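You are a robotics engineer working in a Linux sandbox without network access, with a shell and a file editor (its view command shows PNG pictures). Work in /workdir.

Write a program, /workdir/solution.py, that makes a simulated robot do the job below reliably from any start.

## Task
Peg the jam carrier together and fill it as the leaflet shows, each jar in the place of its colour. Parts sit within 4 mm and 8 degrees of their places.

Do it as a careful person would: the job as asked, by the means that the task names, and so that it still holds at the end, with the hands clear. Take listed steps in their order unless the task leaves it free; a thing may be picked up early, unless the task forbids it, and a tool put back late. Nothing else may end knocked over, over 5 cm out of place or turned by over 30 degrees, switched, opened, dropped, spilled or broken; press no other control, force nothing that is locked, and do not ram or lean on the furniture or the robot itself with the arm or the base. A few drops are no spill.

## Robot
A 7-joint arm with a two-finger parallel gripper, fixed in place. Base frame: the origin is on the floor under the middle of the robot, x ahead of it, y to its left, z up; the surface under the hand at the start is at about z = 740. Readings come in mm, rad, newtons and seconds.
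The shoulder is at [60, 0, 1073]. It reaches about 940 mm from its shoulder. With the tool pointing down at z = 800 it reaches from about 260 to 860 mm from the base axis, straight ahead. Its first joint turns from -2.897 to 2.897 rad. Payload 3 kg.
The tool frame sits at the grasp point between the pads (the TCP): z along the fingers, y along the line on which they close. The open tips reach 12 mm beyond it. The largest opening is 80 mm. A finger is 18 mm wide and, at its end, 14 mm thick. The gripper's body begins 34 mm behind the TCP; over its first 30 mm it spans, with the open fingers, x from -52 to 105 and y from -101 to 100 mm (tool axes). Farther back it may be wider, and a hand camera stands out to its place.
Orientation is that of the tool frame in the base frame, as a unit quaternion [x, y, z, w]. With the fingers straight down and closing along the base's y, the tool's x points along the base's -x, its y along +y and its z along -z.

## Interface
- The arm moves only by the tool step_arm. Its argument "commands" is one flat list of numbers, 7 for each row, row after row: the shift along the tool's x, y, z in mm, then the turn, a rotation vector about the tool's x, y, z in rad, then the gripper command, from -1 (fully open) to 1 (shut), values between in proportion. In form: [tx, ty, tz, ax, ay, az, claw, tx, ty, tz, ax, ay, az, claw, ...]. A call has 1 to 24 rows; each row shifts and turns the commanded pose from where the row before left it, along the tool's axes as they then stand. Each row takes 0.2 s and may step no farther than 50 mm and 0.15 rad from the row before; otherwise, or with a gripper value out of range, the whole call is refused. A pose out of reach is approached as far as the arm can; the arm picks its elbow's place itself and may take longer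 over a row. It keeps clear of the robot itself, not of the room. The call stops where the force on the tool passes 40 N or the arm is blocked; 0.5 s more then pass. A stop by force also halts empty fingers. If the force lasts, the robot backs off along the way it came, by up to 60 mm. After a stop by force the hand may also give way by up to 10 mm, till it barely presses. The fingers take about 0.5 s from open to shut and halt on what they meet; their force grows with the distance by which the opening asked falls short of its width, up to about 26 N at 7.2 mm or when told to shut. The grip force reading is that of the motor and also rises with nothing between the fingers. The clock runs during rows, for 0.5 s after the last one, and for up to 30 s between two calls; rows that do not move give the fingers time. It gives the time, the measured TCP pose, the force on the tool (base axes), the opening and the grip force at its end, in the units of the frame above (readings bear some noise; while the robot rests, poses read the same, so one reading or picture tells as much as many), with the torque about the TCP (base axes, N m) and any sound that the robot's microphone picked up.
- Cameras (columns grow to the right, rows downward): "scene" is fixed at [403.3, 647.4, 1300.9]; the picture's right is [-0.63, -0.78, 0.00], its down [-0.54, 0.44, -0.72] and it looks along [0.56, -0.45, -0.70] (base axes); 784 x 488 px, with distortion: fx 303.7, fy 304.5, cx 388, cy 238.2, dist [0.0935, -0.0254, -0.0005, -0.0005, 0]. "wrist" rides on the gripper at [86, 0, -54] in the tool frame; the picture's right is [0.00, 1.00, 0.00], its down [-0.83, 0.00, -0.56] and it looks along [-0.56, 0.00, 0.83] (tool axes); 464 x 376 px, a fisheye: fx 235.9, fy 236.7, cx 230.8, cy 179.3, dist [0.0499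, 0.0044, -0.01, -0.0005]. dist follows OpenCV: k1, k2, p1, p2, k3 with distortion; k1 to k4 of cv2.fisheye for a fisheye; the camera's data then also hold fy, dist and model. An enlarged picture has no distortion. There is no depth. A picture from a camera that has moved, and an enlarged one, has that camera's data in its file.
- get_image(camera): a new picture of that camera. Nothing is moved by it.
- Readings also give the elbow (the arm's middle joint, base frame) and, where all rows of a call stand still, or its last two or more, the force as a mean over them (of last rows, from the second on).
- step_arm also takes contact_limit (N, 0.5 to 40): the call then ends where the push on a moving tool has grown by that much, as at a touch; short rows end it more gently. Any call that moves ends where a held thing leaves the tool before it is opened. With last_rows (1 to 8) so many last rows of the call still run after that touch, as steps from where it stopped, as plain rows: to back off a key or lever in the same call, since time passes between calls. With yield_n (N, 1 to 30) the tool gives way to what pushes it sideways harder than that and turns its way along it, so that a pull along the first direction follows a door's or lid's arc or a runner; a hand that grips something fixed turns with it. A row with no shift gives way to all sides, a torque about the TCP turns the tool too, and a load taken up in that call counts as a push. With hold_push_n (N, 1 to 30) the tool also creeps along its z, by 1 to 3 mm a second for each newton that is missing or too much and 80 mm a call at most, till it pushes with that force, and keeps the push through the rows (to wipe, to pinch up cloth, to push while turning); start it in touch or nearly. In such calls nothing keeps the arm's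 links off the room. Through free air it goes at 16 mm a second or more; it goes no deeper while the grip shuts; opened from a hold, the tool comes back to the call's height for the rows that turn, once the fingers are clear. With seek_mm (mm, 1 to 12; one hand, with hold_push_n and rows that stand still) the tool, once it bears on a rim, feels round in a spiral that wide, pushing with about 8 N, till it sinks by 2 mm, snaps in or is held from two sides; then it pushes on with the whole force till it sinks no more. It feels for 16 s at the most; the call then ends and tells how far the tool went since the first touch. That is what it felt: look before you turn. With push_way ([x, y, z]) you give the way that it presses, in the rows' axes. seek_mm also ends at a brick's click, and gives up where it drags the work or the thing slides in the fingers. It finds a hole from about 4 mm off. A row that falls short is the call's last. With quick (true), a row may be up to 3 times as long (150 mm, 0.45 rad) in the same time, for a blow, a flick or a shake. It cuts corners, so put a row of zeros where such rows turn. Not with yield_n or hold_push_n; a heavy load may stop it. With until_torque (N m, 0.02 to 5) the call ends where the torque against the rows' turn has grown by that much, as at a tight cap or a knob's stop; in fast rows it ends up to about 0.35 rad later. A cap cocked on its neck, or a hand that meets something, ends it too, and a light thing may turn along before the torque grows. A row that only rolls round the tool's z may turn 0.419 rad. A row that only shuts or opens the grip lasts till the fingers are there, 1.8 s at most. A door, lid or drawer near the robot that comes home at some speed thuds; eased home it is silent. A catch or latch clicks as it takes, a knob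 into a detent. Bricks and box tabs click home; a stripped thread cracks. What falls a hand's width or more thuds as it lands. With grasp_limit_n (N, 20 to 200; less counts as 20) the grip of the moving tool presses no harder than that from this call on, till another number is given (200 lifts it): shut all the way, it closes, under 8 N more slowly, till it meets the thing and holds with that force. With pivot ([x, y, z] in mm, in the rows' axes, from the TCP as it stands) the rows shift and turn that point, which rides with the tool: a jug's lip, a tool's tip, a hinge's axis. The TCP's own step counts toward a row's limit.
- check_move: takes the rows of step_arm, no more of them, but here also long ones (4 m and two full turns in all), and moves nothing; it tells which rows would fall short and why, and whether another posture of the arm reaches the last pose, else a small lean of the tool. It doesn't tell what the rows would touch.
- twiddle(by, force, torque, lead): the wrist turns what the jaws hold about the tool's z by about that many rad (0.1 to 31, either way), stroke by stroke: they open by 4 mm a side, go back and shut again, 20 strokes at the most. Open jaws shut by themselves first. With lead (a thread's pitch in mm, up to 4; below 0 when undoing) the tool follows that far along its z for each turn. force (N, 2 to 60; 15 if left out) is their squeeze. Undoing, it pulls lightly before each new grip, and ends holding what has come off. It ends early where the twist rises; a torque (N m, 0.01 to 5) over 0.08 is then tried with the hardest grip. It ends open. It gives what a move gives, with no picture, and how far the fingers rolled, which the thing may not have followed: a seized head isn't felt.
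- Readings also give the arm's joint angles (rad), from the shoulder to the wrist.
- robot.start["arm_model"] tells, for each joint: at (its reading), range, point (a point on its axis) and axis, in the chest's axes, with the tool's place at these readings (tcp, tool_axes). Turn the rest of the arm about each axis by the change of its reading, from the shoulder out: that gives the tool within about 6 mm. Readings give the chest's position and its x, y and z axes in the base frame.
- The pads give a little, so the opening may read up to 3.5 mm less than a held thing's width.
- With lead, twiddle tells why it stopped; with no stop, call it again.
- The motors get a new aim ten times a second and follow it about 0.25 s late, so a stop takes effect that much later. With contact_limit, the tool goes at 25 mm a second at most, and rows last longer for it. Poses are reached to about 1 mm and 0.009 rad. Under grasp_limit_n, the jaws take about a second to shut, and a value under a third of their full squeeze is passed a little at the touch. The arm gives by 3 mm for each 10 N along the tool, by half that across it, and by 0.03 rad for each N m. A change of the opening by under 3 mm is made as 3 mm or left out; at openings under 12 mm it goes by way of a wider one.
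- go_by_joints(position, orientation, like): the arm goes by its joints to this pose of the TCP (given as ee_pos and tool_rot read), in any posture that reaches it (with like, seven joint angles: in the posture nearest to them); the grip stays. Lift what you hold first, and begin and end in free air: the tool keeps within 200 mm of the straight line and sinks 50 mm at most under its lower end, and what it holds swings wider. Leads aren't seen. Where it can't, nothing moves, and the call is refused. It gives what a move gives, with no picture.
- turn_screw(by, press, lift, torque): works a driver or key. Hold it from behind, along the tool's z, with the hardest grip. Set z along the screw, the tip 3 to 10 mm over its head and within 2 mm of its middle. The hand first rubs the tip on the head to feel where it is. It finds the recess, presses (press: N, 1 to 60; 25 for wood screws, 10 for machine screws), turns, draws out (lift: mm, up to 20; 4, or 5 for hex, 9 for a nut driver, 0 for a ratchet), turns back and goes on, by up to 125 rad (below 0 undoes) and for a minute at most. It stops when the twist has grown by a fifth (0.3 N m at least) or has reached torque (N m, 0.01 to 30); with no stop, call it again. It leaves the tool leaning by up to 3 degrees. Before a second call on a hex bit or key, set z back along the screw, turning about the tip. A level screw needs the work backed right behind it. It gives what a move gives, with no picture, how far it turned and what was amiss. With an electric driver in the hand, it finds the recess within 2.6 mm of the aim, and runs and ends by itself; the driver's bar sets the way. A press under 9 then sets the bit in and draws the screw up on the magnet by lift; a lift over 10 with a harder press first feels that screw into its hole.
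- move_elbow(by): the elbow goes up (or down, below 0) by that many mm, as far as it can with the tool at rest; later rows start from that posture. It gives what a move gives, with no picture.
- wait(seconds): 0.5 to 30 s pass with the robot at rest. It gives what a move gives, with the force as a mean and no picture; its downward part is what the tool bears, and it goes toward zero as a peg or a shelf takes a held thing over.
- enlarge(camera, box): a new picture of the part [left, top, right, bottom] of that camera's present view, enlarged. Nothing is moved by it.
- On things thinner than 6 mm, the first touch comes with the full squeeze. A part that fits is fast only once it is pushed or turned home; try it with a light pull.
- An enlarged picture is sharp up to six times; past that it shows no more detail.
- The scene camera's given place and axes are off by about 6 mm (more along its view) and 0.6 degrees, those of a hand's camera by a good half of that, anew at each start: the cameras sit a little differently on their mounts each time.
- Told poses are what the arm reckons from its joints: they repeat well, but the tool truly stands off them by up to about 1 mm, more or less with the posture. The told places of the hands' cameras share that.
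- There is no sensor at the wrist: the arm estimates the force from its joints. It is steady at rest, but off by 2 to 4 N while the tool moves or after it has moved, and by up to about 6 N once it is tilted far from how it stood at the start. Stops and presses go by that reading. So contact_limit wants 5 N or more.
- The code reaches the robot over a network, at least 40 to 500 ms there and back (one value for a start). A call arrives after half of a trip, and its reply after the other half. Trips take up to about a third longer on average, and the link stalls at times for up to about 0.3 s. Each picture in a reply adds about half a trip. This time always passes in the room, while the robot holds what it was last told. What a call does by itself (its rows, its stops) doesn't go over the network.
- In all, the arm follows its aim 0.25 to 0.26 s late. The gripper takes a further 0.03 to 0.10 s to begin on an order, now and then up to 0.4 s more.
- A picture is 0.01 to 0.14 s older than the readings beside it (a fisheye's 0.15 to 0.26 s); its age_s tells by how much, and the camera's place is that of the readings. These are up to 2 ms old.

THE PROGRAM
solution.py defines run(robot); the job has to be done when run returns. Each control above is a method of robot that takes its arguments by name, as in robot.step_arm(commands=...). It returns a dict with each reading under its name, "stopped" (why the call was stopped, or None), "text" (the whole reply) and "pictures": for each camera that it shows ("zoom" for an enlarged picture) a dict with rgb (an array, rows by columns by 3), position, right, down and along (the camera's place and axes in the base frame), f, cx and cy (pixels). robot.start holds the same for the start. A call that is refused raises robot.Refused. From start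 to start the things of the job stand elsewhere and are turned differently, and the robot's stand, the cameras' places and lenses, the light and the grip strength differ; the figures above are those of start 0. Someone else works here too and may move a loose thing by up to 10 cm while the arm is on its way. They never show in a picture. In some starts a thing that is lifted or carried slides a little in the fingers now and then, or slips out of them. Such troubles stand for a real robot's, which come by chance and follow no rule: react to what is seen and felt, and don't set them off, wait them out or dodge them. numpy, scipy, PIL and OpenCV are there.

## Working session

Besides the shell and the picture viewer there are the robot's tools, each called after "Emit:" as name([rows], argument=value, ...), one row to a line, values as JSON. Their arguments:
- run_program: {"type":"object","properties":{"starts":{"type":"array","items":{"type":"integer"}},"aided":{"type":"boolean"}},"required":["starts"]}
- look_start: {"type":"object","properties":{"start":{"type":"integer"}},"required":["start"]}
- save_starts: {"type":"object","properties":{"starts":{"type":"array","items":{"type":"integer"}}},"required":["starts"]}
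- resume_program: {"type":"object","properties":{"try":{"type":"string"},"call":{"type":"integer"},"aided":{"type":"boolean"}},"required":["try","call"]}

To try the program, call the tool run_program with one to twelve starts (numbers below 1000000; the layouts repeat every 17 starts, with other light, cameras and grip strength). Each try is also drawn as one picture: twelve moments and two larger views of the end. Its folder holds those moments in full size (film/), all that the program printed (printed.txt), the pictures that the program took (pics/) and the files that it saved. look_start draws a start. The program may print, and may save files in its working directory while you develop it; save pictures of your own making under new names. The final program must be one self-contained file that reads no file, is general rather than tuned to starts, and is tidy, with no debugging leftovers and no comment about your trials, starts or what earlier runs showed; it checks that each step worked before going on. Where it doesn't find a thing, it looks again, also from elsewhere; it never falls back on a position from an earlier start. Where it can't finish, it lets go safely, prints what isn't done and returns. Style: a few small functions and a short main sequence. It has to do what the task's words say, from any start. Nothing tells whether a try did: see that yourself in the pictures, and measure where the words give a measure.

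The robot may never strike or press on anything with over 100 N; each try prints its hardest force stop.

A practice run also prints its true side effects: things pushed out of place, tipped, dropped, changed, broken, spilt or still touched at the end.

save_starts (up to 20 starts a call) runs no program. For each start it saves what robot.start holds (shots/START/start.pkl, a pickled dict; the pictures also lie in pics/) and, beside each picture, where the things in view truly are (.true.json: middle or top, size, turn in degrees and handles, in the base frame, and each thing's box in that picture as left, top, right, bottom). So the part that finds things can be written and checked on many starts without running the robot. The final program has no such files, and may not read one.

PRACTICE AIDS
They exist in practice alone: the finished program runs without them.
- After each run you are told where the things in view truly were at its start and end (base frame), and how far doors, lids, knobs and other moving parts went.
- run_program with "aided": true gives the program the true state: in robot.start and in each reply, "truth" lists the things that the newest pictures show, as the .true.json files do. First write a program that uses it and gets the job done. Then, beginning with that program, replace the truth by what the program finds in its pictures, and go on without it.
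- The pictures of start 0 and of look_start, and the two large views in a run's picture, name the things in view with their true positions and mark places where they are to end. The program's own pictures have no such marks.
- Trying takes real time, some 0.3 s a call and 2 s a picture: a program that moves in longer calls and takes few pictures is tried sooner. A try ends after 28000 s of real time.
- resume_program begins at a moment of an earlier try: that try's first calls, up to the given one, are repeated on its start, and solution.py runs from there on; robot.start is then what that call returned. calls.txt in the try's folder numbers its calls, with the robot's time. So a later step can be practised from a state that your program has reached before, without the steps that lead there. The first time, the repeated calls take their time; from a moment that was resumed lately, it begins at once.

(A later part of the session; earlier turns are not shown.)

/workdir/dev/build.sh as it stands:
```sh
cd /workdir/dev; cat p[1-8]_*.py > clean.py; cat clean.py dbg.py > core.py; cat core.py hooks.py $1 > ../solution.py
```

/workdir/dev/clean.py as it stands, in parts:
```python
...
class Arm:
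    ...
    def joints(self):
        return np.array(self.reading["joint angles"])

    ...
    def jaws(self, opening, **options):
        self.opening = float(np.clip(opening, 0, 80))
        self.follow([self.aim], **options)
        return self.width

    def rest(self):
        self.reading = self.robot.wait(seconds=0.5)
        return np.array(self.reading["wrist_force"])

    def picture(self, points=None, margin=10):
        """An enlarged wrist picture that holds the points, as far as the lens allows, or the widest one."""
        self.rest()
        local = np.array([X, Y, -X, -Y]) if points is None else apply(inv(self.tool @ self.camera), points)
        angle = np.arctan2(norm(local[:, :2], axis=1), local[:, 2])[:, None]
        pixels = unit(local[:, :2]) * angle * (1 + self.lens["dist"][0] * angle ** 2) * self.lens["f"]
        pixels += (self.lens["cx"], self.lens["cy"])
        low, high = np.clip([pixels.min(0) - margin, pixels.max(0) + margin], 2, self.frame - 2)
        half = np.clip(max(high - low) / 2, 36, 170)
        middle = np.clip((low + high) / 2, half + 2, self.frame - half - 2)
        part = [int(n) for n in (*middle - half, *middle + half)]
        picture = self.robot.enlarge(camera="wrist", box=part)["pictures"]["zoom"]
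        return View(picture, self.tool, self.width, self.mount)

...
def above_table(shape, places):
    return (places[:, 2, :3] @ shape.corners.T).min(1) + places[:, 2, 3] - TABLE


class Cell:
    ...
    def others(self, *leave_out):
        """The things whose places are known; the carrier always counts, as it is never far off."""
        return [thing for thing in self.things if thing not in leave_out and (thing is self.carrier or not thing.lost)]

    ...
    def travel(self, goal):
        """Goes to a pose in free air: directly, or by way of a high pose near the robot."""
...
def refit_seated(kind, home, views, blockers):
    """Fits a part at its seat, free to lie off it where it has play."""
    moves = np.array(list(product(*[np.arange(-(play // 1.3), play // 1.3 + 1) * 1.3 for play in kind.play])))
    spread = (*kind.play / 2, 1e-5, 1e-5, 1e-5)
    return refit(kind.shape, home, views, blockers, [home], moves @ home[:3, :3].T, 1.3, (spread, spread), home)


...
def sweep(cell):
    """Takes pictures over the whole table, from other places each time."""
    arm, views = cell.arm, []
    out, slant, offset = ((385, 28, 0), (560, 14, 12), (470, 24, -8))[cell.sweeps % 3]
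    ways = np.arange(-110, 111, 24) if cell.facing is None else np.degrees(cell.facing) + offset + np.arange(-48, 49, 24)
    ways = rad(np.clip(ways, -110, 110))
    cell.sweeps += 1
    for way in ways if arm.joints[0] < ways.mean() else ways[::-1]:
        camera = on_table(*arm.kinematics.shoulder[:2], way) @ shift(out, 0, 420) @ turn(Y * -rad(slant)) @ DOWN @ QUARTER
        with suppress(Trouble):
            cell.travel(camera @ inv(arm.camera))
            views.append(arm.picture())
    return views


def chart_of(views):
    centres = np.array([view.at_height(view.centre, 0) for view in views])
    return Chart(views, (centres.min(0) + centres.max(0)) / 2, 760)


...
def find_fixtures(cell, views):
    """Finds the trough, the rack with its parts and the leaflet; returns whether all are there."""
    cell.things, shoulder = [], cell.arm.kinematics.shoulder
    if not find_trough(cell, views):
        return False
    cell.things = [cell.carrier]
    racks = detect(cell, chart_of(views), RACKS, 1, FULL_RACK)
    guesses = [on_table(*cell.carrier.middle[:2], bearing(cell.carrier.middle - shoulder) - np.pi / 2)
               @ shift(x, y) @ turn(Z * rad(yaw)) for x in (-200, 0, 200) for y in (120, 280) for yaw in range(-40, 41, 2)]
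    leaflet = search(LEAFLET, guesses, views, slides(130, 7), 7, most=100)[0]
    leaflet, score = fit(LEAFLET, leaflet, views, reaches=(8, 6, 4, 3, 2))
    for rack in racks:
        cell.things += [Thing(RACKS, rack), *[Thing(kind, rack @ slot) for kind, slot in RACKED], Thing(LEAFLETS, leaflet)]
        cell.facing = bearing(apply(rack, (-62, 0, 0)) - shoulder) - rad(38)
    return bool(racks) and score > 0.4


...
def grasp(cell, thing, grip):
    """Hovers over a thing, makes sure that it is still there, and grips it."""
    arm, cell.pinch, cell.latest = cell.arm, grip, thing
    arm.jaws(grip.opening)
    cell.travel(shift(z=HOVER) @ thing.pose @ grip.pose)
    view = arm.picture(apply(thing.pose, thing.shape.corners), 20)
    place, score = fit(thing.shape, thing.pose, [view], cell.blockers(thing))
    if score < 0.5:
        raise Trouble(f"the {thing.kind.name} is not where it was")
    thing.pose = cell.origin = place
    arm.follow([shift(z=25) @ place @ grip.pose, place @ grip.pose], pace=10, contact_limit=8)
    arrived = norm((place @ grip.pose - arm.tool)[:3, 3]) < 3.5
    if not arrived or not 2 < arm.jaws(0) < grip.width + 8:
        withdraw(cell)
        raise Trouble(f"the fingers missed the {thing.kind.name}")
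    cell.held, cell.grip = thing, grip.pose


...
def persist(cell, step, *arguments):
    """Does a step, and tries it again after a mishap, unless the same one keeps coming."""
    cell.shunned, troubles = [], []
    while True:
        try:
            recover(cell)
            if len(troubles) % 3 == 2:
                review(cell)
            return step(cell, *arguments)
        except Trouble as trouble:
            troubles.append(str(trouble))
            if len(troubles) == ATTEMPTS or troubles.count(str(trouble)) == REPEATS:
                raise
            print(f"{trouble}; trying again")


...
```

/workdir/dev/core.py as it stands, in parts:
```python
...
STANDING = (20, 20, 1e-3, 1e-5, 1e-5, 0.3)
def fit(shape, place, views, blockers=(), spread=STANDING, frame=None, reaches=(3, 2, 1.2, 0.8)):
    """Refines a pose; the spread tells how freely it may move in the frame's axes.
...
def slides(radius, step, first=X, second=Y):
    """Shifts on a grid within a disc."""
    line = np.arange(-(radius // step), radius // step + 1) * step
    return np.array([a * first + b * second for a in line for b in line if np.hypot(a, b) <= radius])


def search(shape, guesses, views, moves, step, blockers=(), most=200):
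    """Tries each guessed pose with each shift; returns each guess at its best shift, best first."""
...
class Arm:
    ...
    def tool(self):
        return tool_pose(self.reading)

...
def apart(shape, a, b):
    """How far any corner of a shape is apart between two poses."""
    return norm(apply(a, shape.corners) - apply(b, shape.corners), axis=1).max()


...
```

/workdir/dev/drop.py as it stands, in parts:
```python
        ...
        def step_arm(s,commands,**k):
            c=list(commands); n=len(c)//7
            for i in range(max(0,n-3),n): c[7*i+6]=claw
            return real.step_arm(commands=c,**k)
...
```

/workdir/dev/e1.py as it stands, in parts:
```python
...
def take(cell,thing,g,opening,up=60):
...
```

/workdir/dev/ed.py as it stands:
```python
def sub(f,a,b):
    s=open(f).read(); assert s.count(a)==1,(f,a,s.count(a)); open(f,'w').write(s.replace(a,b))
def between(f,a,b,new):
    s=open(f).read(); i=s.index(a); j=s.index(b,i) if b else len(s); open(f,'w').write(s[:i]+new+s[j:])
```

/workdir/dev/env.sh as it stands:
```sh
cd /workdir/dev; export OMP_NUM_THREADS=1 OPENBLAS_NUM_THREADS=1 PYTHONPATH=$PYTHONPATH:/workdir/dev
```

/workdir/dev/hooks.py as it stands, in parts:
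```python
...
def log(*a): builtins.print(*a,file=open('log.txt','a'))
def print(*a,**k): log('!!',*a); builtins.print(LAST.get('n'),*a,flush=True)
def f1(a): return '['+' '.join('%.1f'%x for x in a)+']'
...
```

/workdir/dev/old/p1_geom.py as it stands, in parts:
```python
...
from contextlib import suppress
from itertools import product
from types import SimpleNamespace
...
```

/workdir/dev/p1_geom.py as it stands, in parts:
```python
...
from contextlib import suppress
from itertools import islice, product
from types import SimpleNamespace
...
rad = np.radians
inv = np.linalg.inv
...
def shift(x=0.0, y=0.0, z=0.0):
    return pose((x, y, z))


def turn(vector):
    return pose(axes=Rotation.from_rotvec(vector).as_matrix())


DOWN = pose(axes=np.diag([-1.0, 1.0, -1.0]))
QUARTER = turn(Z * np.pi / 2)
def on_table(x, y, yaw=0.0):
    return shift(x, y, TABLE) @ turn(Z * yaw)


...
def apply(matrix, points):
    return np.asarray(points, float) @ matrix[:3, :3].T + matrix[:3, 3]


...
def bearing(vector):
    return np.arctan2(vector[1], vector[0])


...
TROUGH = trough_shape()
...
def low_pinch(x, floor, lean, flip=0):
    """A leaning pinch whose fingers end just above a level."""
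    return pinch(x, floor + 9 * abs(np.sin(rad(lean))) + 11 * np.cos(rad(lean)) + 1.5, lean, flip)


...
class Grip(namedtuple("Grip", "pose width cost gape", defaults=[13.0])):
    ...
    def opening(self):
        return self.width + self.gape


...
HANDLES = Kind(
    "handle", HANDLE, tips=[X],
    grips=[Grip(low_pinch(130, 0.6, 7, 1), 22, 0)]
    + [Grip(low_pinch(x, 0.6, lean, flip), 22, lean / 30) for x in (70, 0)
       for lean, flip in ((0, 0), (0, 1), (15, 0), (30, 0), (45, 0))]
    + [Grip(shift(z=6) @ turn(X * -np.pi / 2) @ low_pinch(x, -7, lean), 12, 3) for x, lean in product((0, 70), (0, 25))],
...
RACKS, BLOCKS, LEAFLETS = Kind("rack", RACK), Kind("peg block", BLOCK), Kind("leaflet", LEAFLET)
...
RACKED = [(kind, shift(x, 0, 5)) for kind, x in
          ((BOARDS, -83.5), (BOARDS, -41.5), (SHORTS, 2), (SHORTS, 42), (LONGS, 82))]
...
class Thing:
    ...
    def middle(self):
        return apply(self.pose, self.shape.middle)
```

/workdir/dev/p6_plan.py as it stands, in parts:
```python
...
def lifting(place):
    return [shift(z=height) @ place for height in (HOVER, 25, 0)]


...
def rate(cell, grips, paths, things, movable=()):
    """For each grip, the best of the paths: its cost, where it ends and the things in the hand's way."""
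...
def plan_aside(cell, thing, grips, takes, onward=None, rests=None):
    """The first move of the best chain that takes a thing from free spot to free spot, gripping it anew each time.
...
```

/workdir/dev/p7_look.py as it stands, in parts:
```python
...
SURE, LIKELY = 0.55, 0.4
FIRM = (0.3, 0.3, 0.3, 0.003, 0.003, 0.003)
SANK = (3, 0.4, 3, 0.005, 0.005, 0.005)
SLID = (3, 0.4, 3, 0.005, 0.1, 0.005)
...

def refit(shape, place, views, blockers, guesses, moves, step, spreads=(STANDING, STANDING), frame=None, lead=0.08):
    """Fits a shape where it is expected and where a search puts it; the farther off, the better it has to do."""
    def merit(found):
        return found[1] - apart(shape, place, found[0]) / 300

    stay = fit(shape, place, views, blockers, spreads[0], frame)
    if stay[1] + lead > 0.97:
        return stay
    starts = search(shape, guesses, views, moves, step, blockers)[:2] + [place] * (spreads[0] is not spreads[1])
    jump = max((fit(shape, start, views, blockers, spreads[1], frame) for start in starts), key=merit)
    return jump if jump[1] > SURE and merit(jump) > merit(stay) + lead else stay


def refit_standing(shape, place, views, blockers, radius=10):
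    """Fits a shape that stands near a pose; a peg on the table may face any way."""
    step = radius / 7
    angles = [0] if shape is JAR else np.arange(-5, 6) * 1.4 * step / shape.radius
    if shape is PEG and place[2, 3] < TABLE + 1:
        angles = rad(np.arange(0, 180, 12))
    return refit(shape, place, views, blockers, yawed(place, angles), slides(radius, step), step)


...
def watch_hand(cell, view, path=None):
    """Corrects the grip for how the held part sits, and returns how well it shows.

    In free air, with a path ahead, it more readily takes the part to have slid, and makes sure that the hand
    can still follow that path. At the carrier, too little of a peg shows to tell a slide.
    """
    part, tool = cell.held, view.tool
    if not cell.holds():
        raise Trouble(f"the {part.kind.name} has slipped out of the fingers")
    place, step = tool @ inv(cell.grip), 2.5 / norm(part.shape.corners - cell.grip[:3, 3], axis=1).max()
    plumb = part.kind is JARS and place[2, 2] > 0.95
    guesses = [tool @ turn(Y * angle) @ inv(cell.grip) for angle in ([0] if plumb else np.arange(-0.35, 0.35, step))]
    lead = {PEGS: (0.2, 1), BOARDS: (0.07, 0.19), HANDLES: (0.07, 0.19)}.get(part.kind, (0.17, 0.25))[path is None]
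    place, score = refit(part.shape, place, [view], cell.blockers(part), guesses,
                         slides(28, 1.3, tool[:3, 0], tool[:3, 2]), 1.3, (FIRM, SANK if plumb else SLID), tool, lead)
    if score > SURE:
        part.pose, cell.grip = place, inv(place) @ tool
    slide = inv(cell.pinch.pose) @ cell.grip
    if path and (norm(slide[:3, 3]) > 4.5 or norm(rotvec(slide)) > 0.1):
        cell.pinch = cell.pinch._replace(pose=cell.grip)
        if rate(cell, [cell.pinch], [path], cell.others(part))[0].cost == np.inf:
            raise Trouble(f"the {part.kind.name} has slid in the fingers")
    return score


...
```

```bash
cd /workdir/dev; . ./env.sh; cat > /tmp/e.py <<'E'
from ed import *
between('p7_look.py','def refit(shape','def refit_standing','''def refit(shape, place, views, blockers, guesses, moves, step, spreads=(STANDING, STANDING), frame=None, lead=0.08):
    """Fits a shape where it is expected, ever more freely, and last where a search puts it.

    Each of these fits has to do clearly better than the one before, and the more so the farther off it is.
    """
    def merit(found):
        return found[1] - apart(shape, place, found[0]) / 300

    best = fit(shape, place, views, blockers, spreads[0], frame)
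    for spread in spreads[1:]:
        if best[1] + lead > 0.97:
            break
        starts = [] if spread is spreads[0] else [place]
        starts += search(shape, guesses, views, moves, step, blockers)[:2] if spread is spreads[-1] else []
        jump = max((fit(shape, start, views, blockers, spread, frame) for start in starts), key=merit)
        best = jump if jump[1] > SURE and merit(jump) > merit(best) + lead else best
    return best


''')
sub('p7_look.py','''                         slides(28, 1.3, tool[:3, 0], tool[:3, 2]), 1.3, (FIRM, SANK if plumb else SLID), tool, lead)''','''                         slides(28, 1.3, tool[:3, 0], tool[:3, 2]), 1.3, (FIRM, SANK, SLID)[:3 - plumb], tool, lead)''')
E
python3 /tmp/e.py; sh build.sh; (timeout 2400 python3 t34.py 029_start39 029_start41 029_start43 029_start44 028_start17 028_start25 028_start28 028_start19 > /tmp/t34.txt 2>&1 &)
cat > ../solution.py <<'E'
import cv2, numpy as np
def run(robot):
    def shot(n):
        robot.wait(seconds=0.5)
        p=robot.get_image(camera='wrist'); cv2.imwrite(f'w{n}.png',p['pictures']['wrist']['rgb'][...,::-1])
        print(n,p['ee_pos'],p['grip_width'],[(t['centre'],t.get('tilt')) for t in p.get('truth',[]) if t['name']=='peg'])
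    print(robot.start['text'][:600])
    shot(0)
    r=robot.step_arm(commands=[0,0,0,0,0,0,1]); print(r['text'][:400])
    shot(1)
E
```

```text
(no output)
```

Emit:
resume_program(try="029_start44", call=694, aided=true)

```text
start 44: the program crashed; ended at 1094 s after 2 calls; force stops 1, the hardest at 40 N; side effects: none; picture: runs/030_start44/film.png
truly, at the start (base frame, mm): carrier trough middle [466.0, 389.0, 770.0], turned -32.0 degrees; end board middle [59.0, 580.0, 826.0], turned -43.0 degrees; short divider middle [122.0, 522.0, 763.0], turned -43.0 degrees; end board middle [90.0, 551.0, 826.0], turned -43.0 degrees; short divider middle [152.0, 495.0, 763.0], turned -43.0 degrees; long divider middle [181.0, 467.0, 763.0], turned 47.0 degrees; handle bar middle [309.0, 241.0, 746.0], turned -35.0 degrees; peg middle [151.0, 723.0, 766.0], turned 87.0 degrees; peg middle [104.0, 706.0, 766.0], turned 134.0 degrees; peg middle [367.0, 573.0, 766.0], turned 59.0 degrees; peg middle [389.0, 654.0, 766.0], turned -163.0 degrees; peg middle [332.0, 322.0, 766.0], turned -74.0 degrees; peg middle [291.0, 478.0, 766.0], turned 57.0 degrees; strawberry jam jar middle [574.0, 133.0, 773.0], turned 42.0 degrees; strawberry jam jar middle [695.0, 301.0, 773.0], turned 157.0 degrees; peach jam jar middle [843.0, 226.0, 773.0], turned -178.0 degrees
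truly, at the end (base frame, mm): carrier trough middle [459.0, 387.0, 770.0], turned -31.0 degrees; end board middle [366.0, 443.0, 821.0], turned -31.0 degrees; short divider middle [489.0, 369.0, 782.0], turned 149.0 degrees; end board middle [554.0, 332.0, 821.0], turned 149.0 degrees; short divider middle [429.0, 405.0, 782.0], turned -31.0 degrees; long divider middle [459.0, 387.0, 782.0], turned 149.0 degrees; handle bar middle [460.0, 387.0, 877.0], turned -31.0 degrees; peg middle [151.0, 723.0, 766.0], turned 87.0 degrees; peg middle [104.0, 706.0, 766.0], turned 134.0 degrees; peg middle [588.0, 363.0, 769.0], turned -31.0 degrees; peg middle [331.0, 412.0, 769.0], turned 149.0 degrees; peg middle [377.0, 489.0, 769.0], turned -31.0 degrees; strawberry jam jar middle [381.0, 395.0, 797.0], turned -48.0 degrees; strawberry jam jar middle [417.0, 454.0, 797.0], turned 95.0 degrees; peach jam jar middle [442.0, 357.0, 797.0], turned 7.0 degrees; peach jam jar middle [477.0, 418.0, 797.0], turned 38.0 degrees
clock: 1092.4
ee_pos: [151.4, 727.2, 778.4]
tool_rot: [0.713, 0.701, -0.001, 0.002]
wrist_force: [2.2, -0.1, 1.1]
torque: [-0.18, 0.1, -0.04]
grip_width: 27.5
finger_force: 0.0
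joint angles: [1.381, 0.969, 0.086, 1.346, -0.099, 0.834, -3.197]
elbow: [110.9, 303.1, 1184.0]
joints allow a turn about the tool's z of: [5.76, -0.698]
chest position: [-0.0, -0.1, 1073.0]
chest axes: [[1.0, 0.0, 0.0], [0.0, 1.0, 0.0], [0.0, 0.0, 1.0]]
stops so far: 1, the hardest at 40 N
Traceback (most recent call last):
  File "solution.py", line 8, in run
    shot(0)
    ~~~~^^^
  File "solution.py", line 6, in shot
    print(n,p['ee_pos'],p['grip_width'],[(t['centre'],t.get('tilt')) for t in p.get('truth',[]) if t['name']=='peg'])
            ~^^^^^^^^^^
KeyError: 'ee_pos'
```

```bash
cd /workdir/dev; cat /tmp/t33.txt /tmp/t34.txt; cat > ../solution.py <<'E'
import cv2, numpy as np
def run(robot):
    def shot(n):
        r=robot.wait(seconds=0.5)
        p=robot.enlarge(camera='wrist',box=[150,110,320,280]); cv2.imwrite(f'w{n}.png',p['pictures']['zoom']['rgb'][...,::-1])
        print(n,r['ee_pos'],r['grip_width'],[(t['centre'],t.get('yaw'),t.get('tilt')) for t in p.get('truth',[]) if t['name']=='peg' and t['centre'][1]>600])
    shot(0)
    r=robot.step_arm(commands=[0,0,0,0,0,0,1]); print(r['grip_width'],r['finger_force'])
    shot(1)
E
```

```text
 024_start1: M U M -#3(leaf 0 r797 l0) M U M -#7(trou 4 r639 l0) 
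 024_start9: U U U U U U U -#15(leaf 26 r868 l0) 
 024_start8: U M M M U U U U 
 024_start4: U U M U U M U U 
 026_start14: M M U M M M M U 
 026_start15: M U U U U M U U {'M': 17, 'U': 28, '-': 3}
029_start39 118 6s
029_start41 99 3s
start43 13 end b - 0.66>0.92 z0 moved 3.2 err 0.8->2.7
start43 84 short H 0.61>0.91 z174 moved 27.2 err 17.9->0.8
start43 89 short - 0.69>0.96 z32 moved 6.4 err 2.6->1.2
start43 178 jar H 0.42>0.91 z124 moved 6.4 err 6.4->1.9
029_start43 150 6s
start44 87 long  - 0.57>1.00 z24 moved 2.6 err 1.7->2.6
start44 104 jar H 0.39>0.76 z124 moved 3.8 err 3.1->0.7
029_start44 84 3s
028_start17 86 2s
start25 38 end b - 0.51>0.96 z0 moved 9.8 err 4.5->1.1
start25 39 end b - 0.58>0.95 z0 moved 7.2 err 2.8->1.4
028_start25 111 4s
start28 9 end b - 0.31>0.89 z0 moved 8.9 err 3.1->2.4
start28 12 end b - 0.38>0.86 z0 moved 13.6 err 3.6->2.5
start28 13 end b - 0.40>0.85 z0 moved 13.0 err 4.0->1.9
start28 41 peg H 0.21>0.93 z80 moved 21.1 err 20.1->1.4
start28 67 peg H 0.44>0.73 z92 moved 2.7 err 2.6->0.9
028_start28 101 9s
028_start19 97 2s
```

Emit:
resume_program(try="029_start44", call=694, aided=true)

```text
start 44: the program ran to its end; ended at 1097 s after 5 calls; force stops 0; side effects: jc peg0 is still touched; picture: runs/031_start44/film.png
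truly, at the start (base frame, mm): carrier trough middle [466.0, 389.0, 770.0], turned -32.0 degrees; end board middle [59.0, 580.0, 826.0], turned -43.0 degrees; short divider middle [122.0, 522.0, 763.0], turned -43.0 degrees; end board middle [90.0, 551.0, 826.0], turned -43.0 degrees; short divider middle [152.0, 495.0, 763.0], turned -43.0 degrees; long divider middle [181.0, 467.0, 763.0], turned 47.0 degrees; handle bar middle [309.0, 241.0, 746.0], turned -35.0 degrees; peg middle [151.0, 723.0, 766.0], turned 87.0 degrees; peg middle [104.0, 706.0, 766.0], turned 134.0 degrees; peg middle [367.0, 573.0, 766.0], turned 59.0 degrees; peg middle [389.0, 654.0, 766.0], turned -163.0 degrees; peg middle [332.0, 322.0, 766.0], turned -74.0 degrees; peg middle [291.0, 478.0, 766.0], turned 57.0 degrees; strawberry jam jar middle [574.0, 133.0, 773.0], turned 42.0 degrees; strawberry jam jar middle [695.0, 301.0, 773.0], turned 157.0 degrees; peach jam jar middle [843.0, 226.0, 773.0], turned -178.0 degrees
truly, at the end (base frame, mm): carrier trough middle [459.0, 387.0, 770.0], turned -31.0 degrees; end board middle [366.0, 443.0, 821.0], turned -31.0 degrees; short divider middle [489.0, 369.0, 782.0], turned 149.0 degrees; end board middle [554.0, 332.0, 821.0], turned 149.0 degrees; short divider middle [429.0, 405.0, 782.0], turned -31.0 degrees; long divider middle [459.0, 387.0, 782.0], turned 149.0 degrees; handle bar middle [460.0, 387.0, 877.0], turned -31.0 degrees; peg middle [151.0, 726.0, 768.0], turned 89.0 degrees; peg middle [104.0, 706.0, 766.0], turned 134.0 degrees; peg middle [588.0, 363.0, 769.0], turned -31.0 degrees; peg middle [331.0, 412.0, 769.0], turned 149.0 degrees; peg middle [377.0, 489.0, 769.0], turned -31.0 degrees; strawberry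 jam jar middle [381.0, 395.0, 797.0], turned -48.0 degrees; strawberry jam jar middle [417.0, 454.0, 797.0], turned 95.0 degrees; peach jam jar middle [442.0, 357.0, 797.0], turned 7.0 degrees; peach jam jar middle [477.0, 418.0, 797.0], turned 38.0 degrees
0 [151.2, 727.0, 779.2] 27.5 [([151.0, 723.0, 766.0], 87.0, 0), ([104.0, 706.0, 766.0], 134.0, 0)]
15.0 40.8
1 [151.2, 727.0, 779.2] 15.0 [([151.0, 726.0, 768.0], 89.0, 2), ([104.0, 706.0, 766.0], 134.0, 0)]
```

```bash
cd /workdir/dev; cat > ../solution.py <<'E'
import cv2, numpy as np
from scipy.spatial.transform import Rotation
def run(robot):
    rng=np.random.default_rng(1); op=1-27.6/40
    def peg():
        p=robot.enlarge(camera='wrist',box=[100,60,360,320])
        L=[t for t in p.get('truth',[]) if t['name']=='peg' and t['centre'][1]>600 and abs(t['centre'][0]-104)+abs(t['centre'][1]-706)>5]
        return L[0] if L else None
    for k in range(14):
        r=robot.step_arm(commands=[0,0,0,0,0,0,1]); t=peg()
        print(k,r['grip_width'],t and (np.round(np.array(t['centre'])-r['ee_pos'],1).tolist(),t['yaw'],t['tilt']))
        r=robot.step_arm(commands=[0,0,0,0,0,0,op]); t=peg()
        if not t or t['tilt']>5: print('fell',t and t['centre']); break
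        R=Rotation.from_quat(r['tool_rot']); d=np.array(t['centre'])+[rng.uniform(-1.3,1.3),4.2,12.4]-r['ee_pos']
        robot.step_arm(commands=[*map(float,R.inv().apply(d)),0,0,0,op])
E
```

```text
(no output)
```

Emit:
resume_program(try="029_start44", call=694, aided=true)

```text
start 44: the program ran to its end; ended at 1095 s after 4 calls; force stops 0; side effects: jc peg0 on the floor; picture: runs/032_start44/film.png
truly, at the start (base frame, mm): carrier trough middle [466.0, 389.0, 770.0], turned -32.0 degrees; end board middle [59.0, 580.0, 826.0], turned -43.0 degrees; short divider middle [122.0, 522.0, 763.0], turned -43.0 degrees; end board middle [90.0, 551.0, 826.0], turned -43.0 degrees; short divider middle [152.0, 495.0, 763.0], turned -43.0 degrees; long divider middle [181.0, 467.0, 763.0], turned 47.0 degrees; handle bar middle [309.0, 241.0, 746.0], turned -35.0 degrees; peg middle [151.0, 723.0, 766.0], turned 87.0 degrees; peg middle [104.0, 706.0, 766.0], turned 134.0 degrees; peg middle [367.0, 573.0, 766.0], turned 59.0 degrees; peg middle [389.0, 654.0, 766.0], turned -163.0 degrees; peg middle [332.0, 322.0, 766.0], turned -74.0 degrees; peg middle [291.0, 478.0, 766.0], turned 57.0 degrees; strawberry jam jar middle [574.0, 133.0, 773.0], turned 42.0 degrees; strawberry jam jar middle [695.0, 301.0, 773.0], turned 157.0 degrees; peach jam jar middle [843.0, 226.0, 773.0], turned -178.0 degrees
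truly, at the end (base frame, mm): carrier trough middle [459.0, 387.0, 770.0], turned -31.0 degrees; end board middle [366.0, 443.0, 821.0], turned -31.0 degrees; short divider middle [489.0, 369.0, 782.0], turned 149.0 degrees; end board middle [554.0, 332.0, 821.0], turned 149.0 degrees; short divider middle [429.0, 405.0, 782.0], turned -31.0 degrees; long divider middle [459.0, 387.0, 782.0], turned 149.0 degrees; handle bar middle [460.0, 387.0, 877.0], turned -31.0 degrees; peg middle [104.0, 706.0, 766.0], turned 134.0 degrees; peg middle [588.0, 363.0, 769.0], turned -31.0 degrees; peg middle [331.0, 412.0, 769.0], turned 149.0 degrees; peg middle [377.0, 489.0, 769.0], turned -31.0 degrees; strawberry jam jar middle [381.0, 395.0, 797.0], turned -48.0 degrees; strawberry jam jar middle [417.0, 454.0, 797.0], turned 95.0 degrees; peach jam jar middle [442.0, 357.0, 797.0], turned 7.0 degrees; peach jam jar middle [477.0, 418.0, 797.0], turned 38.0 degrees; grape jam jar middle [502.0, 321.0, 797.0], turned 145.0 degrees
0 0.0 None
fell None
```

```bash
cd /workdir/dev; cat > ../solution.py <<'E'
import cv2, numpy as np
from scipy.spatial.transform import Rotation
def run(robot):
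    rng=np.random.default_rng(1); op=1-27.6/40
    def peg():
        p=robot.enlarge(camera='wrist',box=[100,60,360,320])
        L=[t for t in p.get('truth',[]) if t['name']=='peg' and t['centre'][1]>600 and abs(t['centre'][0]-104)+abs(t['centre'][1]-706)>5]
        return L[0] if L else None
    t={'centre':[151,723,766]}; Z=[0,0,0,0,0,0]
    for k,m in enumerate('B'*8+'C'*8+'D'*8+'A'*12):
        t0=np.array(t['centre']); c=0
        if m=='B': r=robot.step_arm(commands=Z+[1],grasp_limit_n=20); c=(r['grip_width'],r['finger_force']); r=robot.step_arm(commands=Z+[1],grasp_limit_n=200)
        if m=='C': r=robot.step_arm(commands=Z+[1],grasp_limit_n=100)
        if m=='D': r=robot.step_arm(commands=Z+[1-14/40],grasp_limit_n=200); c=(r['grip_width'],r['finger_force']); r=robot.step_arm(commands=Z+[1])
        if m=='A': r=robot.step_arm(commands=Z+[1])
        t=peg()
        print(m,r['clock'],c,r['grip_width'],r['finger_force'],t and ((t['centre']-t0).tolist(),t['yaw'],t['tilt']))
        if not t: break
        r=robot.step_arm(commands=[0,0,float(t['centre'][2]-766+0.2),0,0,0,1]); r=robot.step_arm(commands=Z+[op]); t=peg()
        if not t or t['tilt']>5: print('fell',t and t['centre']); break
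        R=Rotation.from_quat(r['tool_rot']); d=np.array(t['centre'])+[rng.uniform(-1.3,1.3),4.2,12.4]-r['ee_pos']
        robot.step_arm(commands=[*map(float,R.inv().apply(d)),0,0,0,op])
E
```

```text
(no output)
```

Emit:
resume_program(try="029_start44", call=694, aided=true)

```text
start 44: the program ran to its end; ended at 1274 s after 232 calls; force stops 1, the hardest at 40 N; side effects: none; picture: runs/033_start44/film.png
truly, at the start (base frame, mm): carrier trough middle [466.0, 389.0, 770.0], turned -32.0 degrees; end board middle [59.0, 580.0, 826.0], turned -43.0 degrees; short divider middle [122.0, 522.0, 763.0], turned -43.0 degrees; end board middle [90.0, 551.0, 826.0], turned -43.0 degrees; short divider middle [152.0, 495.0, 763.0], turned -43.0 degrees; long divider middle [181.0, 467.0, 763.0], turned 47.0 degrees; handle bar middle [309.0, 241.0, 746.0], turned -35.0 degrees; peg middle [151.0, 723.0, 766.0], turned 87.0 degrees; peg middle [104.0, 706.0, 766.0], turned 134.0 degrees; peg middle [367.0, 573.0, 766.0], turned 59.0 degrees; peg middle [389.0, 654.0, 766.0], turned -163.0 degrees; peg middle [332.0, 322.0, 766.0], turned -74.0 degrees; peg middle [291.0, 478.0, 766.0], turned 57.0 degrees; strawberry jam jar middle [574.0, 133.0, 773.0], turned 42.0 degrees; strawberry jam jar middle [695.0, 301.0, 773.0], turned 157.0 degrees; peach jam jar middle [843.0, 226.0, 773.0], turned -178.0 degrees
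truly, at the end (base frame, mm): carrier trough middle [459.0, 387.0, 770.0], turned -31.0 degrees; end board middle [366.0, 443.0, 821.0], turned -31.0 degrees; short divider middle [489.0, 369.0, 782.0], turned 149.0 degrees; end board middle [554.0, 332.0, 821.0], turned 149.0 degrees; short divider middle [429.0, 405.0, 782.0], turned -31.0 degrees; long divider middle [459.0, 387.0, 782.0], turned 149.0 degrees; handle bar middle [460.0, 387.0, 877.0], turned -31.0 degrees; peg middle [148.0, 719.0, 767.0], turned 89.0 degrees; peg middle [104.0, 706.0, 766.0], turned 134.0 degrees; peg middle [588.0, 363.0, 769.0], turned -31.0 degrees; peg middle [331.0, 412.0, 769.0], turned 149.0 degrees; peg middle [377.0, 489.0, 769.0], turned -31.0 degrees; strawberry jam jar middle [381.0, 395.0, 797.0], turned -48.0 degrees; strawberry jam jar middle [417.0, 454.0, 797.0], turned 95.0 degrees; peach jam jar middle [442.0, 357.0, 797.0], turned 7.0 degrees; peach jam jar middle [477.0, 418.0, 797.0], turned 38.0 degrees
B 1095.2 (15.0, 20.7) 15.0 40.5 ([0.0, 0.0, 1.0], 89.0, 1)
B 1101.5 (15.0, 20.6) 15.0 40.7 ([0.0, 0.0, 0.0], 89.0, 0)
B 1107.4 (15.0, 20.5) 15.0 40.7 ([0.0, 0.0, 1.0], 89.0, 0)
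B 1113.3 (15.0, 20.2) 15.0 41.4 ([-2.0, -1.0, 0.0], 89.0, 0)
B 1119.9 (15.0, 20.9) 15.0 41.1 ([1.0, 0.0, 1.0], 89.0, 0)
B 1126.7 (15.0, 20.5) 15.0 41.0 ([-1.0, 0.0, 0.0], 89.0, 0)
B 1132.1 (15.0, 20.5) 15.0 41.2 ([-1.0, -1.0, 1.0], 89.0, 0)
B 1137.8 (15.0, 20.2) 15.0 41.1 ([1.0, 0.0, 0.0], 89.0, 0)
C 1142.1 0 15.0 40.7 ([-1.0, 0.0, 0.0], 89.0, 1)
C 1146.5 0 15.0 41.2 ([-1.0, 0.0, 0.0], 89.0, 1)
C 1151.2 0 15.0 41.6 ([-1.0, -1.0, 0.0], 88.0, 1)
C 1155.7 0 15.0 40.9 ([1.0, 0.0, 0.0], 89.0, 0)
C 1160.0 0 15.0 40.7 ([0.0, 0.0, 0.0], 89.0, 0)
C 1164.4 0 15.0 41.1 ([0.0, 0.0, 1.0], 89.0, 0)
C 1168.7 0 15.0 41.5 ([0.0, 0.0, 1.0], 89.0, 0)
C 1173.1 0 15.0 41.7 ([0.0, 0.0, 0.0], 89.0, 0)
D 1178.6 (15.0, 20.7) 15.0 41.0 ([0.0, 0.0, 0.0], 89.0, 0)
D 1184.1 (15.0, 20.4) 15.0 40.6 ([-1.0, 0.0, 0.0], 89.0, 0)
D 1189.5 (15.0, 20.2) 15.0 41.0 ([0.0, 0.0, 0.0], 89.0, 0)
D 1195.0 (15.0, 20.4) 15.0 41.2 ([-1.0, -1.0, 1.0], 89.0, 0)
D 1200.8 (15.0, 20.4) 15.0 41.2 ([0.0, 0.0, 0.0], 89.0, 0)
D 1206.4 (15.0, 20.2) 15.0 41.1 ([0.0, 0.0, 0.0], 89.0, 0)
D 1212.2 (15.0, 20.3) 15.0 41.2 ([-1.0, 0.0, 0.0], 89.0, 0)
D 1217.5 (15.0, 20.5) 15.0 40.9 ([0.0, -1.0, 0.0], 89.0, 0)
A 1221.9 0 15.0 41.0 ([2.0, 0.0, 0.0], 89.0, 1)
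A 1226.3 0 15.0 40.8 ([1.0, -1.0, 0.0], 89.0, 1)
A 1230.9 0 15.0 40.8 ([0.0, 0.0, 0.0], 89.0, 0)
A 1235.2 0 15.0 41.0 ([0.0, 0.0, 0.0], 89.0, 0)
A 1239.5 0 15.0 40.5 ([-1.0, 0.0, 0.0], 89.0, 0)
A 1243.7 0 15.0 40.6 ([-3.0, -5.0, 0.0], 91.0, 0)
A 1248.5 0 15.0 40.9 ([1.0, 0.0, 0.0], 89.0, 1)
A 1252.9 0 15.0 41.4 ([0.0, 0.0, 0.0], 89.0, 0)
A 1257.3 0 15.0 41.2 ([-1.0, 0.0, 0.0], 89.0, 0)
A 1261.6 0 15.0 40.6 ([0.0, 0.0, 0.0], 89.0, 0)
A 1265.9 0 15.0 41.2 ([0.0, 0.0, 0.0], 89.0, 0)
A 1270.3 0 15.0 41.2 ([0.0, 0.0, 0.0], 89.0, 1)
```

```bash
cd /workdir/dev; . ./env.sh; cat > /tmp/e.py <<'E'
from ed import *
sub('p1_geom.py','from itertools import islice, product','from itertools import product')
sub('p3_arm.py','''    def rest(self):
        self.reading = self.robot.wait(seconds=0.5)
        return np.array(self.reading["wrist_force"])
''','''    def shut(self):
        """Shuts the fingers softly, lest they flick a light thing away, and then firmly; returns their opening."""
        self.jaws(0, grasp_limit_n=20)
        return self.jaws(0, grasp_limit_n=200)
''')
sub('p3_arm.py','        self.rest()\n','        self.reading = self.robot.wait(seconds=0.5)\n')
sub('p8_main.py','not 2 < arm.jaws(0) < grip.width + 8','not 2 < arm.shut() < grip.width + 8')
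sub('p8_main.py','''        except Trouble as trouble:
            troubles.append''','''        except (Trouble, cell.arm.robot.Refused) as trouble:
            troubles.append''')
sub('p8_main.py','''    except Trouble as trouble:
        left =''','''    except Exception as trouble:
        left =''')
E
python3 /tmp/e.py; sh build.sh; cat > lint.py <<'E'
import ast,re,collections
s=open('clean.py').read(); t=ast.parse(s); words=collections.Counter(re.findall(r'[A-Za-z_]\w*',s))
defs=[n.name for n in ast.walk(t) if isinstance(n,(ast.FunctionDef,ast.ClassDef))]+[n.id for n in ast.walk(t) if isinstance(n,ast.Name) and isinstance(n.ctx,ast.Store)]+[a.asname or a.name for n in ast.walk(t) if isinstance(n,(ast.Import,ast.ImportFrom)) for a in n.names]+[n.attr for n in ast.walk(t) if isinstance(n,ast.Attribute) and isinstance(n.ctx,ast.Store)]
print('unused',sorted({d for d in defs if words[d]<2}))
for f in ast.walk(t):
    if isinstance(f,ast.FunctionDef):
        loads={n.id for n in ast.walk(f) if isinstance(n,ast.Name) and isinstance(n.ctx,ast.Load)}
        un={n.id for n in ast.walk(f) if isinstance(n,ast.Name) and isinstance(n.ctx,ast.Store)}|{a.arg for a in f.args.args}
        if un-loads-{'_','self'}: print(f.name,un-loads-{'_'})
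        if f.end_lineno-f.lineno>26: print('long',f.name,f.end_lineno-f.lineno)
for i,l in enumerate(s.split('\n')):
    if len(l)>120 or l!=l.rstrip(): print(i+1,len(l),l.strip()[:150])
print(len(s.split('\n')),'lines',s.count('\n\n\n\n'))
E
python3 lint.py
```

```text
unused ['run']
edges {'eye'}
334 121 + [Grip(shift(z=6) @ turn(X * -np.pi / 2) @ low_pinch(x, -7, lean), 12, 3) for x, lean in product((0, 70), (0, 25))],
857 122 detour = on_table(*shoulder[:2], bearing(goal[:3, 3] + arm.aim[:3, 3] - 2 * shoulder)) @ shift(450, 0, 380) @ DOWN
1039 126 yaws = np.arange(0, 2 * np.pi / (len(kind.turns) if rest[2, 2] > 0.5 else 1), np.pi / 8 if kind is HANDLES else np.pi / 4)
1066 123 usable = [k for k in np.argsort([grip.cost + take.cost for grip, take in zip(grips, takes)]) if takes[k].cost < np.inf]
1085 121 places = np.array([start] + [on_table(*spot, bearing(spot - shoulder) + rad(yaw - 90)) for yaw in (-14, -7, 0, 7, 14)
1202 121 ways = np.arange(-110, 111, 24) if cell.facing is None else np.degrees(cell.facing) + offset + np.arange(-48, 49, 24)
1206 122 camera = on_table(*arm.kinematics.shoulder[:2], way) @ shift(out, 0, 420) @ turn(Y * -rad(slant)) @ DOWN @ QUARTER
1240 123 @ shift(x, y) @ turn(Z * rad(yaw)) for x in (-200, 0, 200) for y in (120, 280) for yaw in range(-40, 41, 2)]
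1244 123 cell.things += [Thing(RACKS, rack), *[Thing(kind, rack @ slot) for kind, slot in RACKED], Thing(LEAFLETS, leaflet)]
1311 122 return (askew, better - 0.08) if better - 0.08 > score and above_table(shape, askew[None])[0] > -2 else (place, score)
1547 122 plan = plan_aside(cell, thing, grips, rate(cell, grips, [lifting(thing.pose)], cell.others(thing), loose), onward)
1744 123 place, score = refit_seated(kind, carrier.pose @ seat, views, [(TROUGH, carrier.pose)] + parts[:k] + parts[k + 1:])
1776 lines 0
```

```bash
cd /workdir/dev; . ./env.sh; cat > /tmp/e.py <<'E'
from ed import *
sub('p1_geom.py','''low_pinch(x, -7, lean), 12, 3) for x, lean in product((0, 70), (0, 25))],''','''low_pinch(x, -7, lean), 12, 3)
       for x, lean in product((0, 70), (0, 25))],''')
sub('p4_cell.py','''        detour = on_table(*shoulder[:2], bearing(goal[:3, 3] + arm.aim[:3, 3] - 2 * shoulder)) @ shift(450, 0, 380) @ DOWN
''','''        between = bearing(goal[:3, 3] + arm.aim[:3, 3] - 2 * shoulder)
        detour = on_table(*shoulder[:2], between) @ shift(450, 0, 380) @ DOWN
''')
sub('p6_plan.py','''    yaws = np.arange(0, 2 * np.pi / (len(kind.turns) if rest[2, 2] > 0.5 else 1), np.pi / 8 if kind is HANDLES else np.pi / 4)
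''','''    yaws = rad(np.arange(0, 360 / (len(kind.turns) if rest[2, 2] > 0.5 else 1), 22.5 if kind is HANDLES else 45))
''')
sub('p6_plan.py','''    usable = [k for k in np.argsort([grip.cost + take.cost for grip, take in zip(grips, takes)]) if takes[k].cost < np.inf]
    grips, takes = [grips[k] for k in usable[:16]], [takes[k] for k in usable[:16]]
''','''    costs = [grip.cost + take.cost for grip, take in zip(grips, takes)]
    usable = [k for k in np.argsort(costs)[:16] if costs[k] < np.inf]
    grips, takes = [grips[k] for k in usable], [takes[k] for k in usable]
''')
sub('p6_plan.py','''rad(yaw - 90)) for yaw in (-14, -7, 0, 7, 14)
                                 for spot in (start[:3, 3] + slides(220, 20))[:, :2]])''','''rad(yaw - 90))
                                 for yaw in (-14, -7, 0, 7, 14) for spot in (start[:3, 3] + slides(220, 20))[:, :2]])''')
between('p7_look.py','    arm, views = cell.arm, []\n    out, slant','def chart_of','''    arm, views = cell.arm, []
    out, slant, offset = ((385, 28, 0), (560, 14, 12), (470, 24, -8))[cell.sweeps % 3]
    ways = rad(np.arange(-110, 111, 24))
    if cell.facing is not None:
        ways = np.clip(cell.facing + rad(offset + np.arange(-48, 49, 24)), rad(-110), rad(110))
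    camera = shift(out, 0, 420) @ turn(Y * -rad(slant)) @ DOWN @ QUARTER
    cell.sweeps += 1
    for way in ways if arm.joints[0] < ways.mean() else ways[::-1]:
        with suppress(Trouble):
            cell.travel(on_table(*arm.kinematics.shoulder[:2], way) @ camera @ inv(arm.camera))
            views.append(arm.picture())
    return views


''')
sub('p7_look.py','''    guesses = [on_table(*cell.carrier.middle[:2], bearing(cell.carrier.middle - shoulder) - np.pi / 2)
               @ shift(x, y) @ turn(Z * rad(yaw)) for x in (-200, 0, 200) for y in (120, 280) for yaw in range(-40, 41, 2)]
''','''    beyond = on_table(*cell.carrier.middle[:2], bearing(cell.carrier.middle - shoulder) - np.pi / 2)
    guesses = [beyond @ shift(x, y) @ turn(Z * rad(yaw))
               for x, y, yaw in product((-200, 0, 200), (120, 280), range(-40, 41, 2))]
''')
sub('p7_look.py','''        cell.things += [Thing(RACKS, rack), *[Thing(kind, rack @ slot) for kind, slot in RACKED], Thing(LEAFLETS, leaflet)]
''','''        parts = [Thing(kind, rack @ slot) for kind, slot in RACKED]
        cell.things += [Thing(RACKS, rack), *parts, Thing(LEAFLETS, leaflet)]
''')
sub('p7_look.py','''    return (askew, better - 0.08) if better - 0.08 > score and above_table(shape, askew[None])[0] > -2 else (place, score)
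''','''    if better - 0.08 > score and above_table(shape, askew[None])[0] > -2:
        return askew, better - 0.08
    return place, score
''')
sub('p8_main.py','''        plan = plan_aside(cell, thing, grips, rate(cell, grips, [lifting(thing.pose)], cell.others(thing), loose), onward)
''','''        takes = rate(cell, grips, [lifting(thing.pose)], cell.others(thing), loose)
        plan = plan_aside(cell, thing, grips, takes, onward)
''')
sub('p8_main.py','''        place, score = refit_seated(kind, carrier.pose @ seat, views, [(TROUGH, carrier.pose)] + parts[:k] + parts[k + 1:])
''','''        blockers = [(TROUGH, carrier.pose)] + parts[:k] + parts[k + 1:]
        place, score = refit_seated(kind, carrier.pose @ seat, views, blockers)
''')
sub('hooks.py',"def print(*a,**k): log('!!',*a);","def print(*a,**k): log('!!',*a); sys.exc_info()[0] in (None,Trouble) or traceback.print_exc(file=open('trace.txt','a'));")
E
python3 /tmp/e.py; sh build.sh; python3 lint.py; python3 t13.py 5 | cut -c1-250; cp clean.py ../solution.py; mkdir -p old/v034; cp p[1-8]_*.py clean.py old/v034
```

```text
unused ['run']
edges {'eye'}
1786 lines 0
5 ['tro1', 'rac0', 'end1', 'end1', 'sho1', 'sho1', 'lon1', 'jarp168', 'jarr2', 'jaro2', 'jarp129', 'jaro124', 'jarr1', 'han1', 'peg1', 'peg1', 'peg2', 'peg2', 'peg2', 'peg2'] 1 35 8 377
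```

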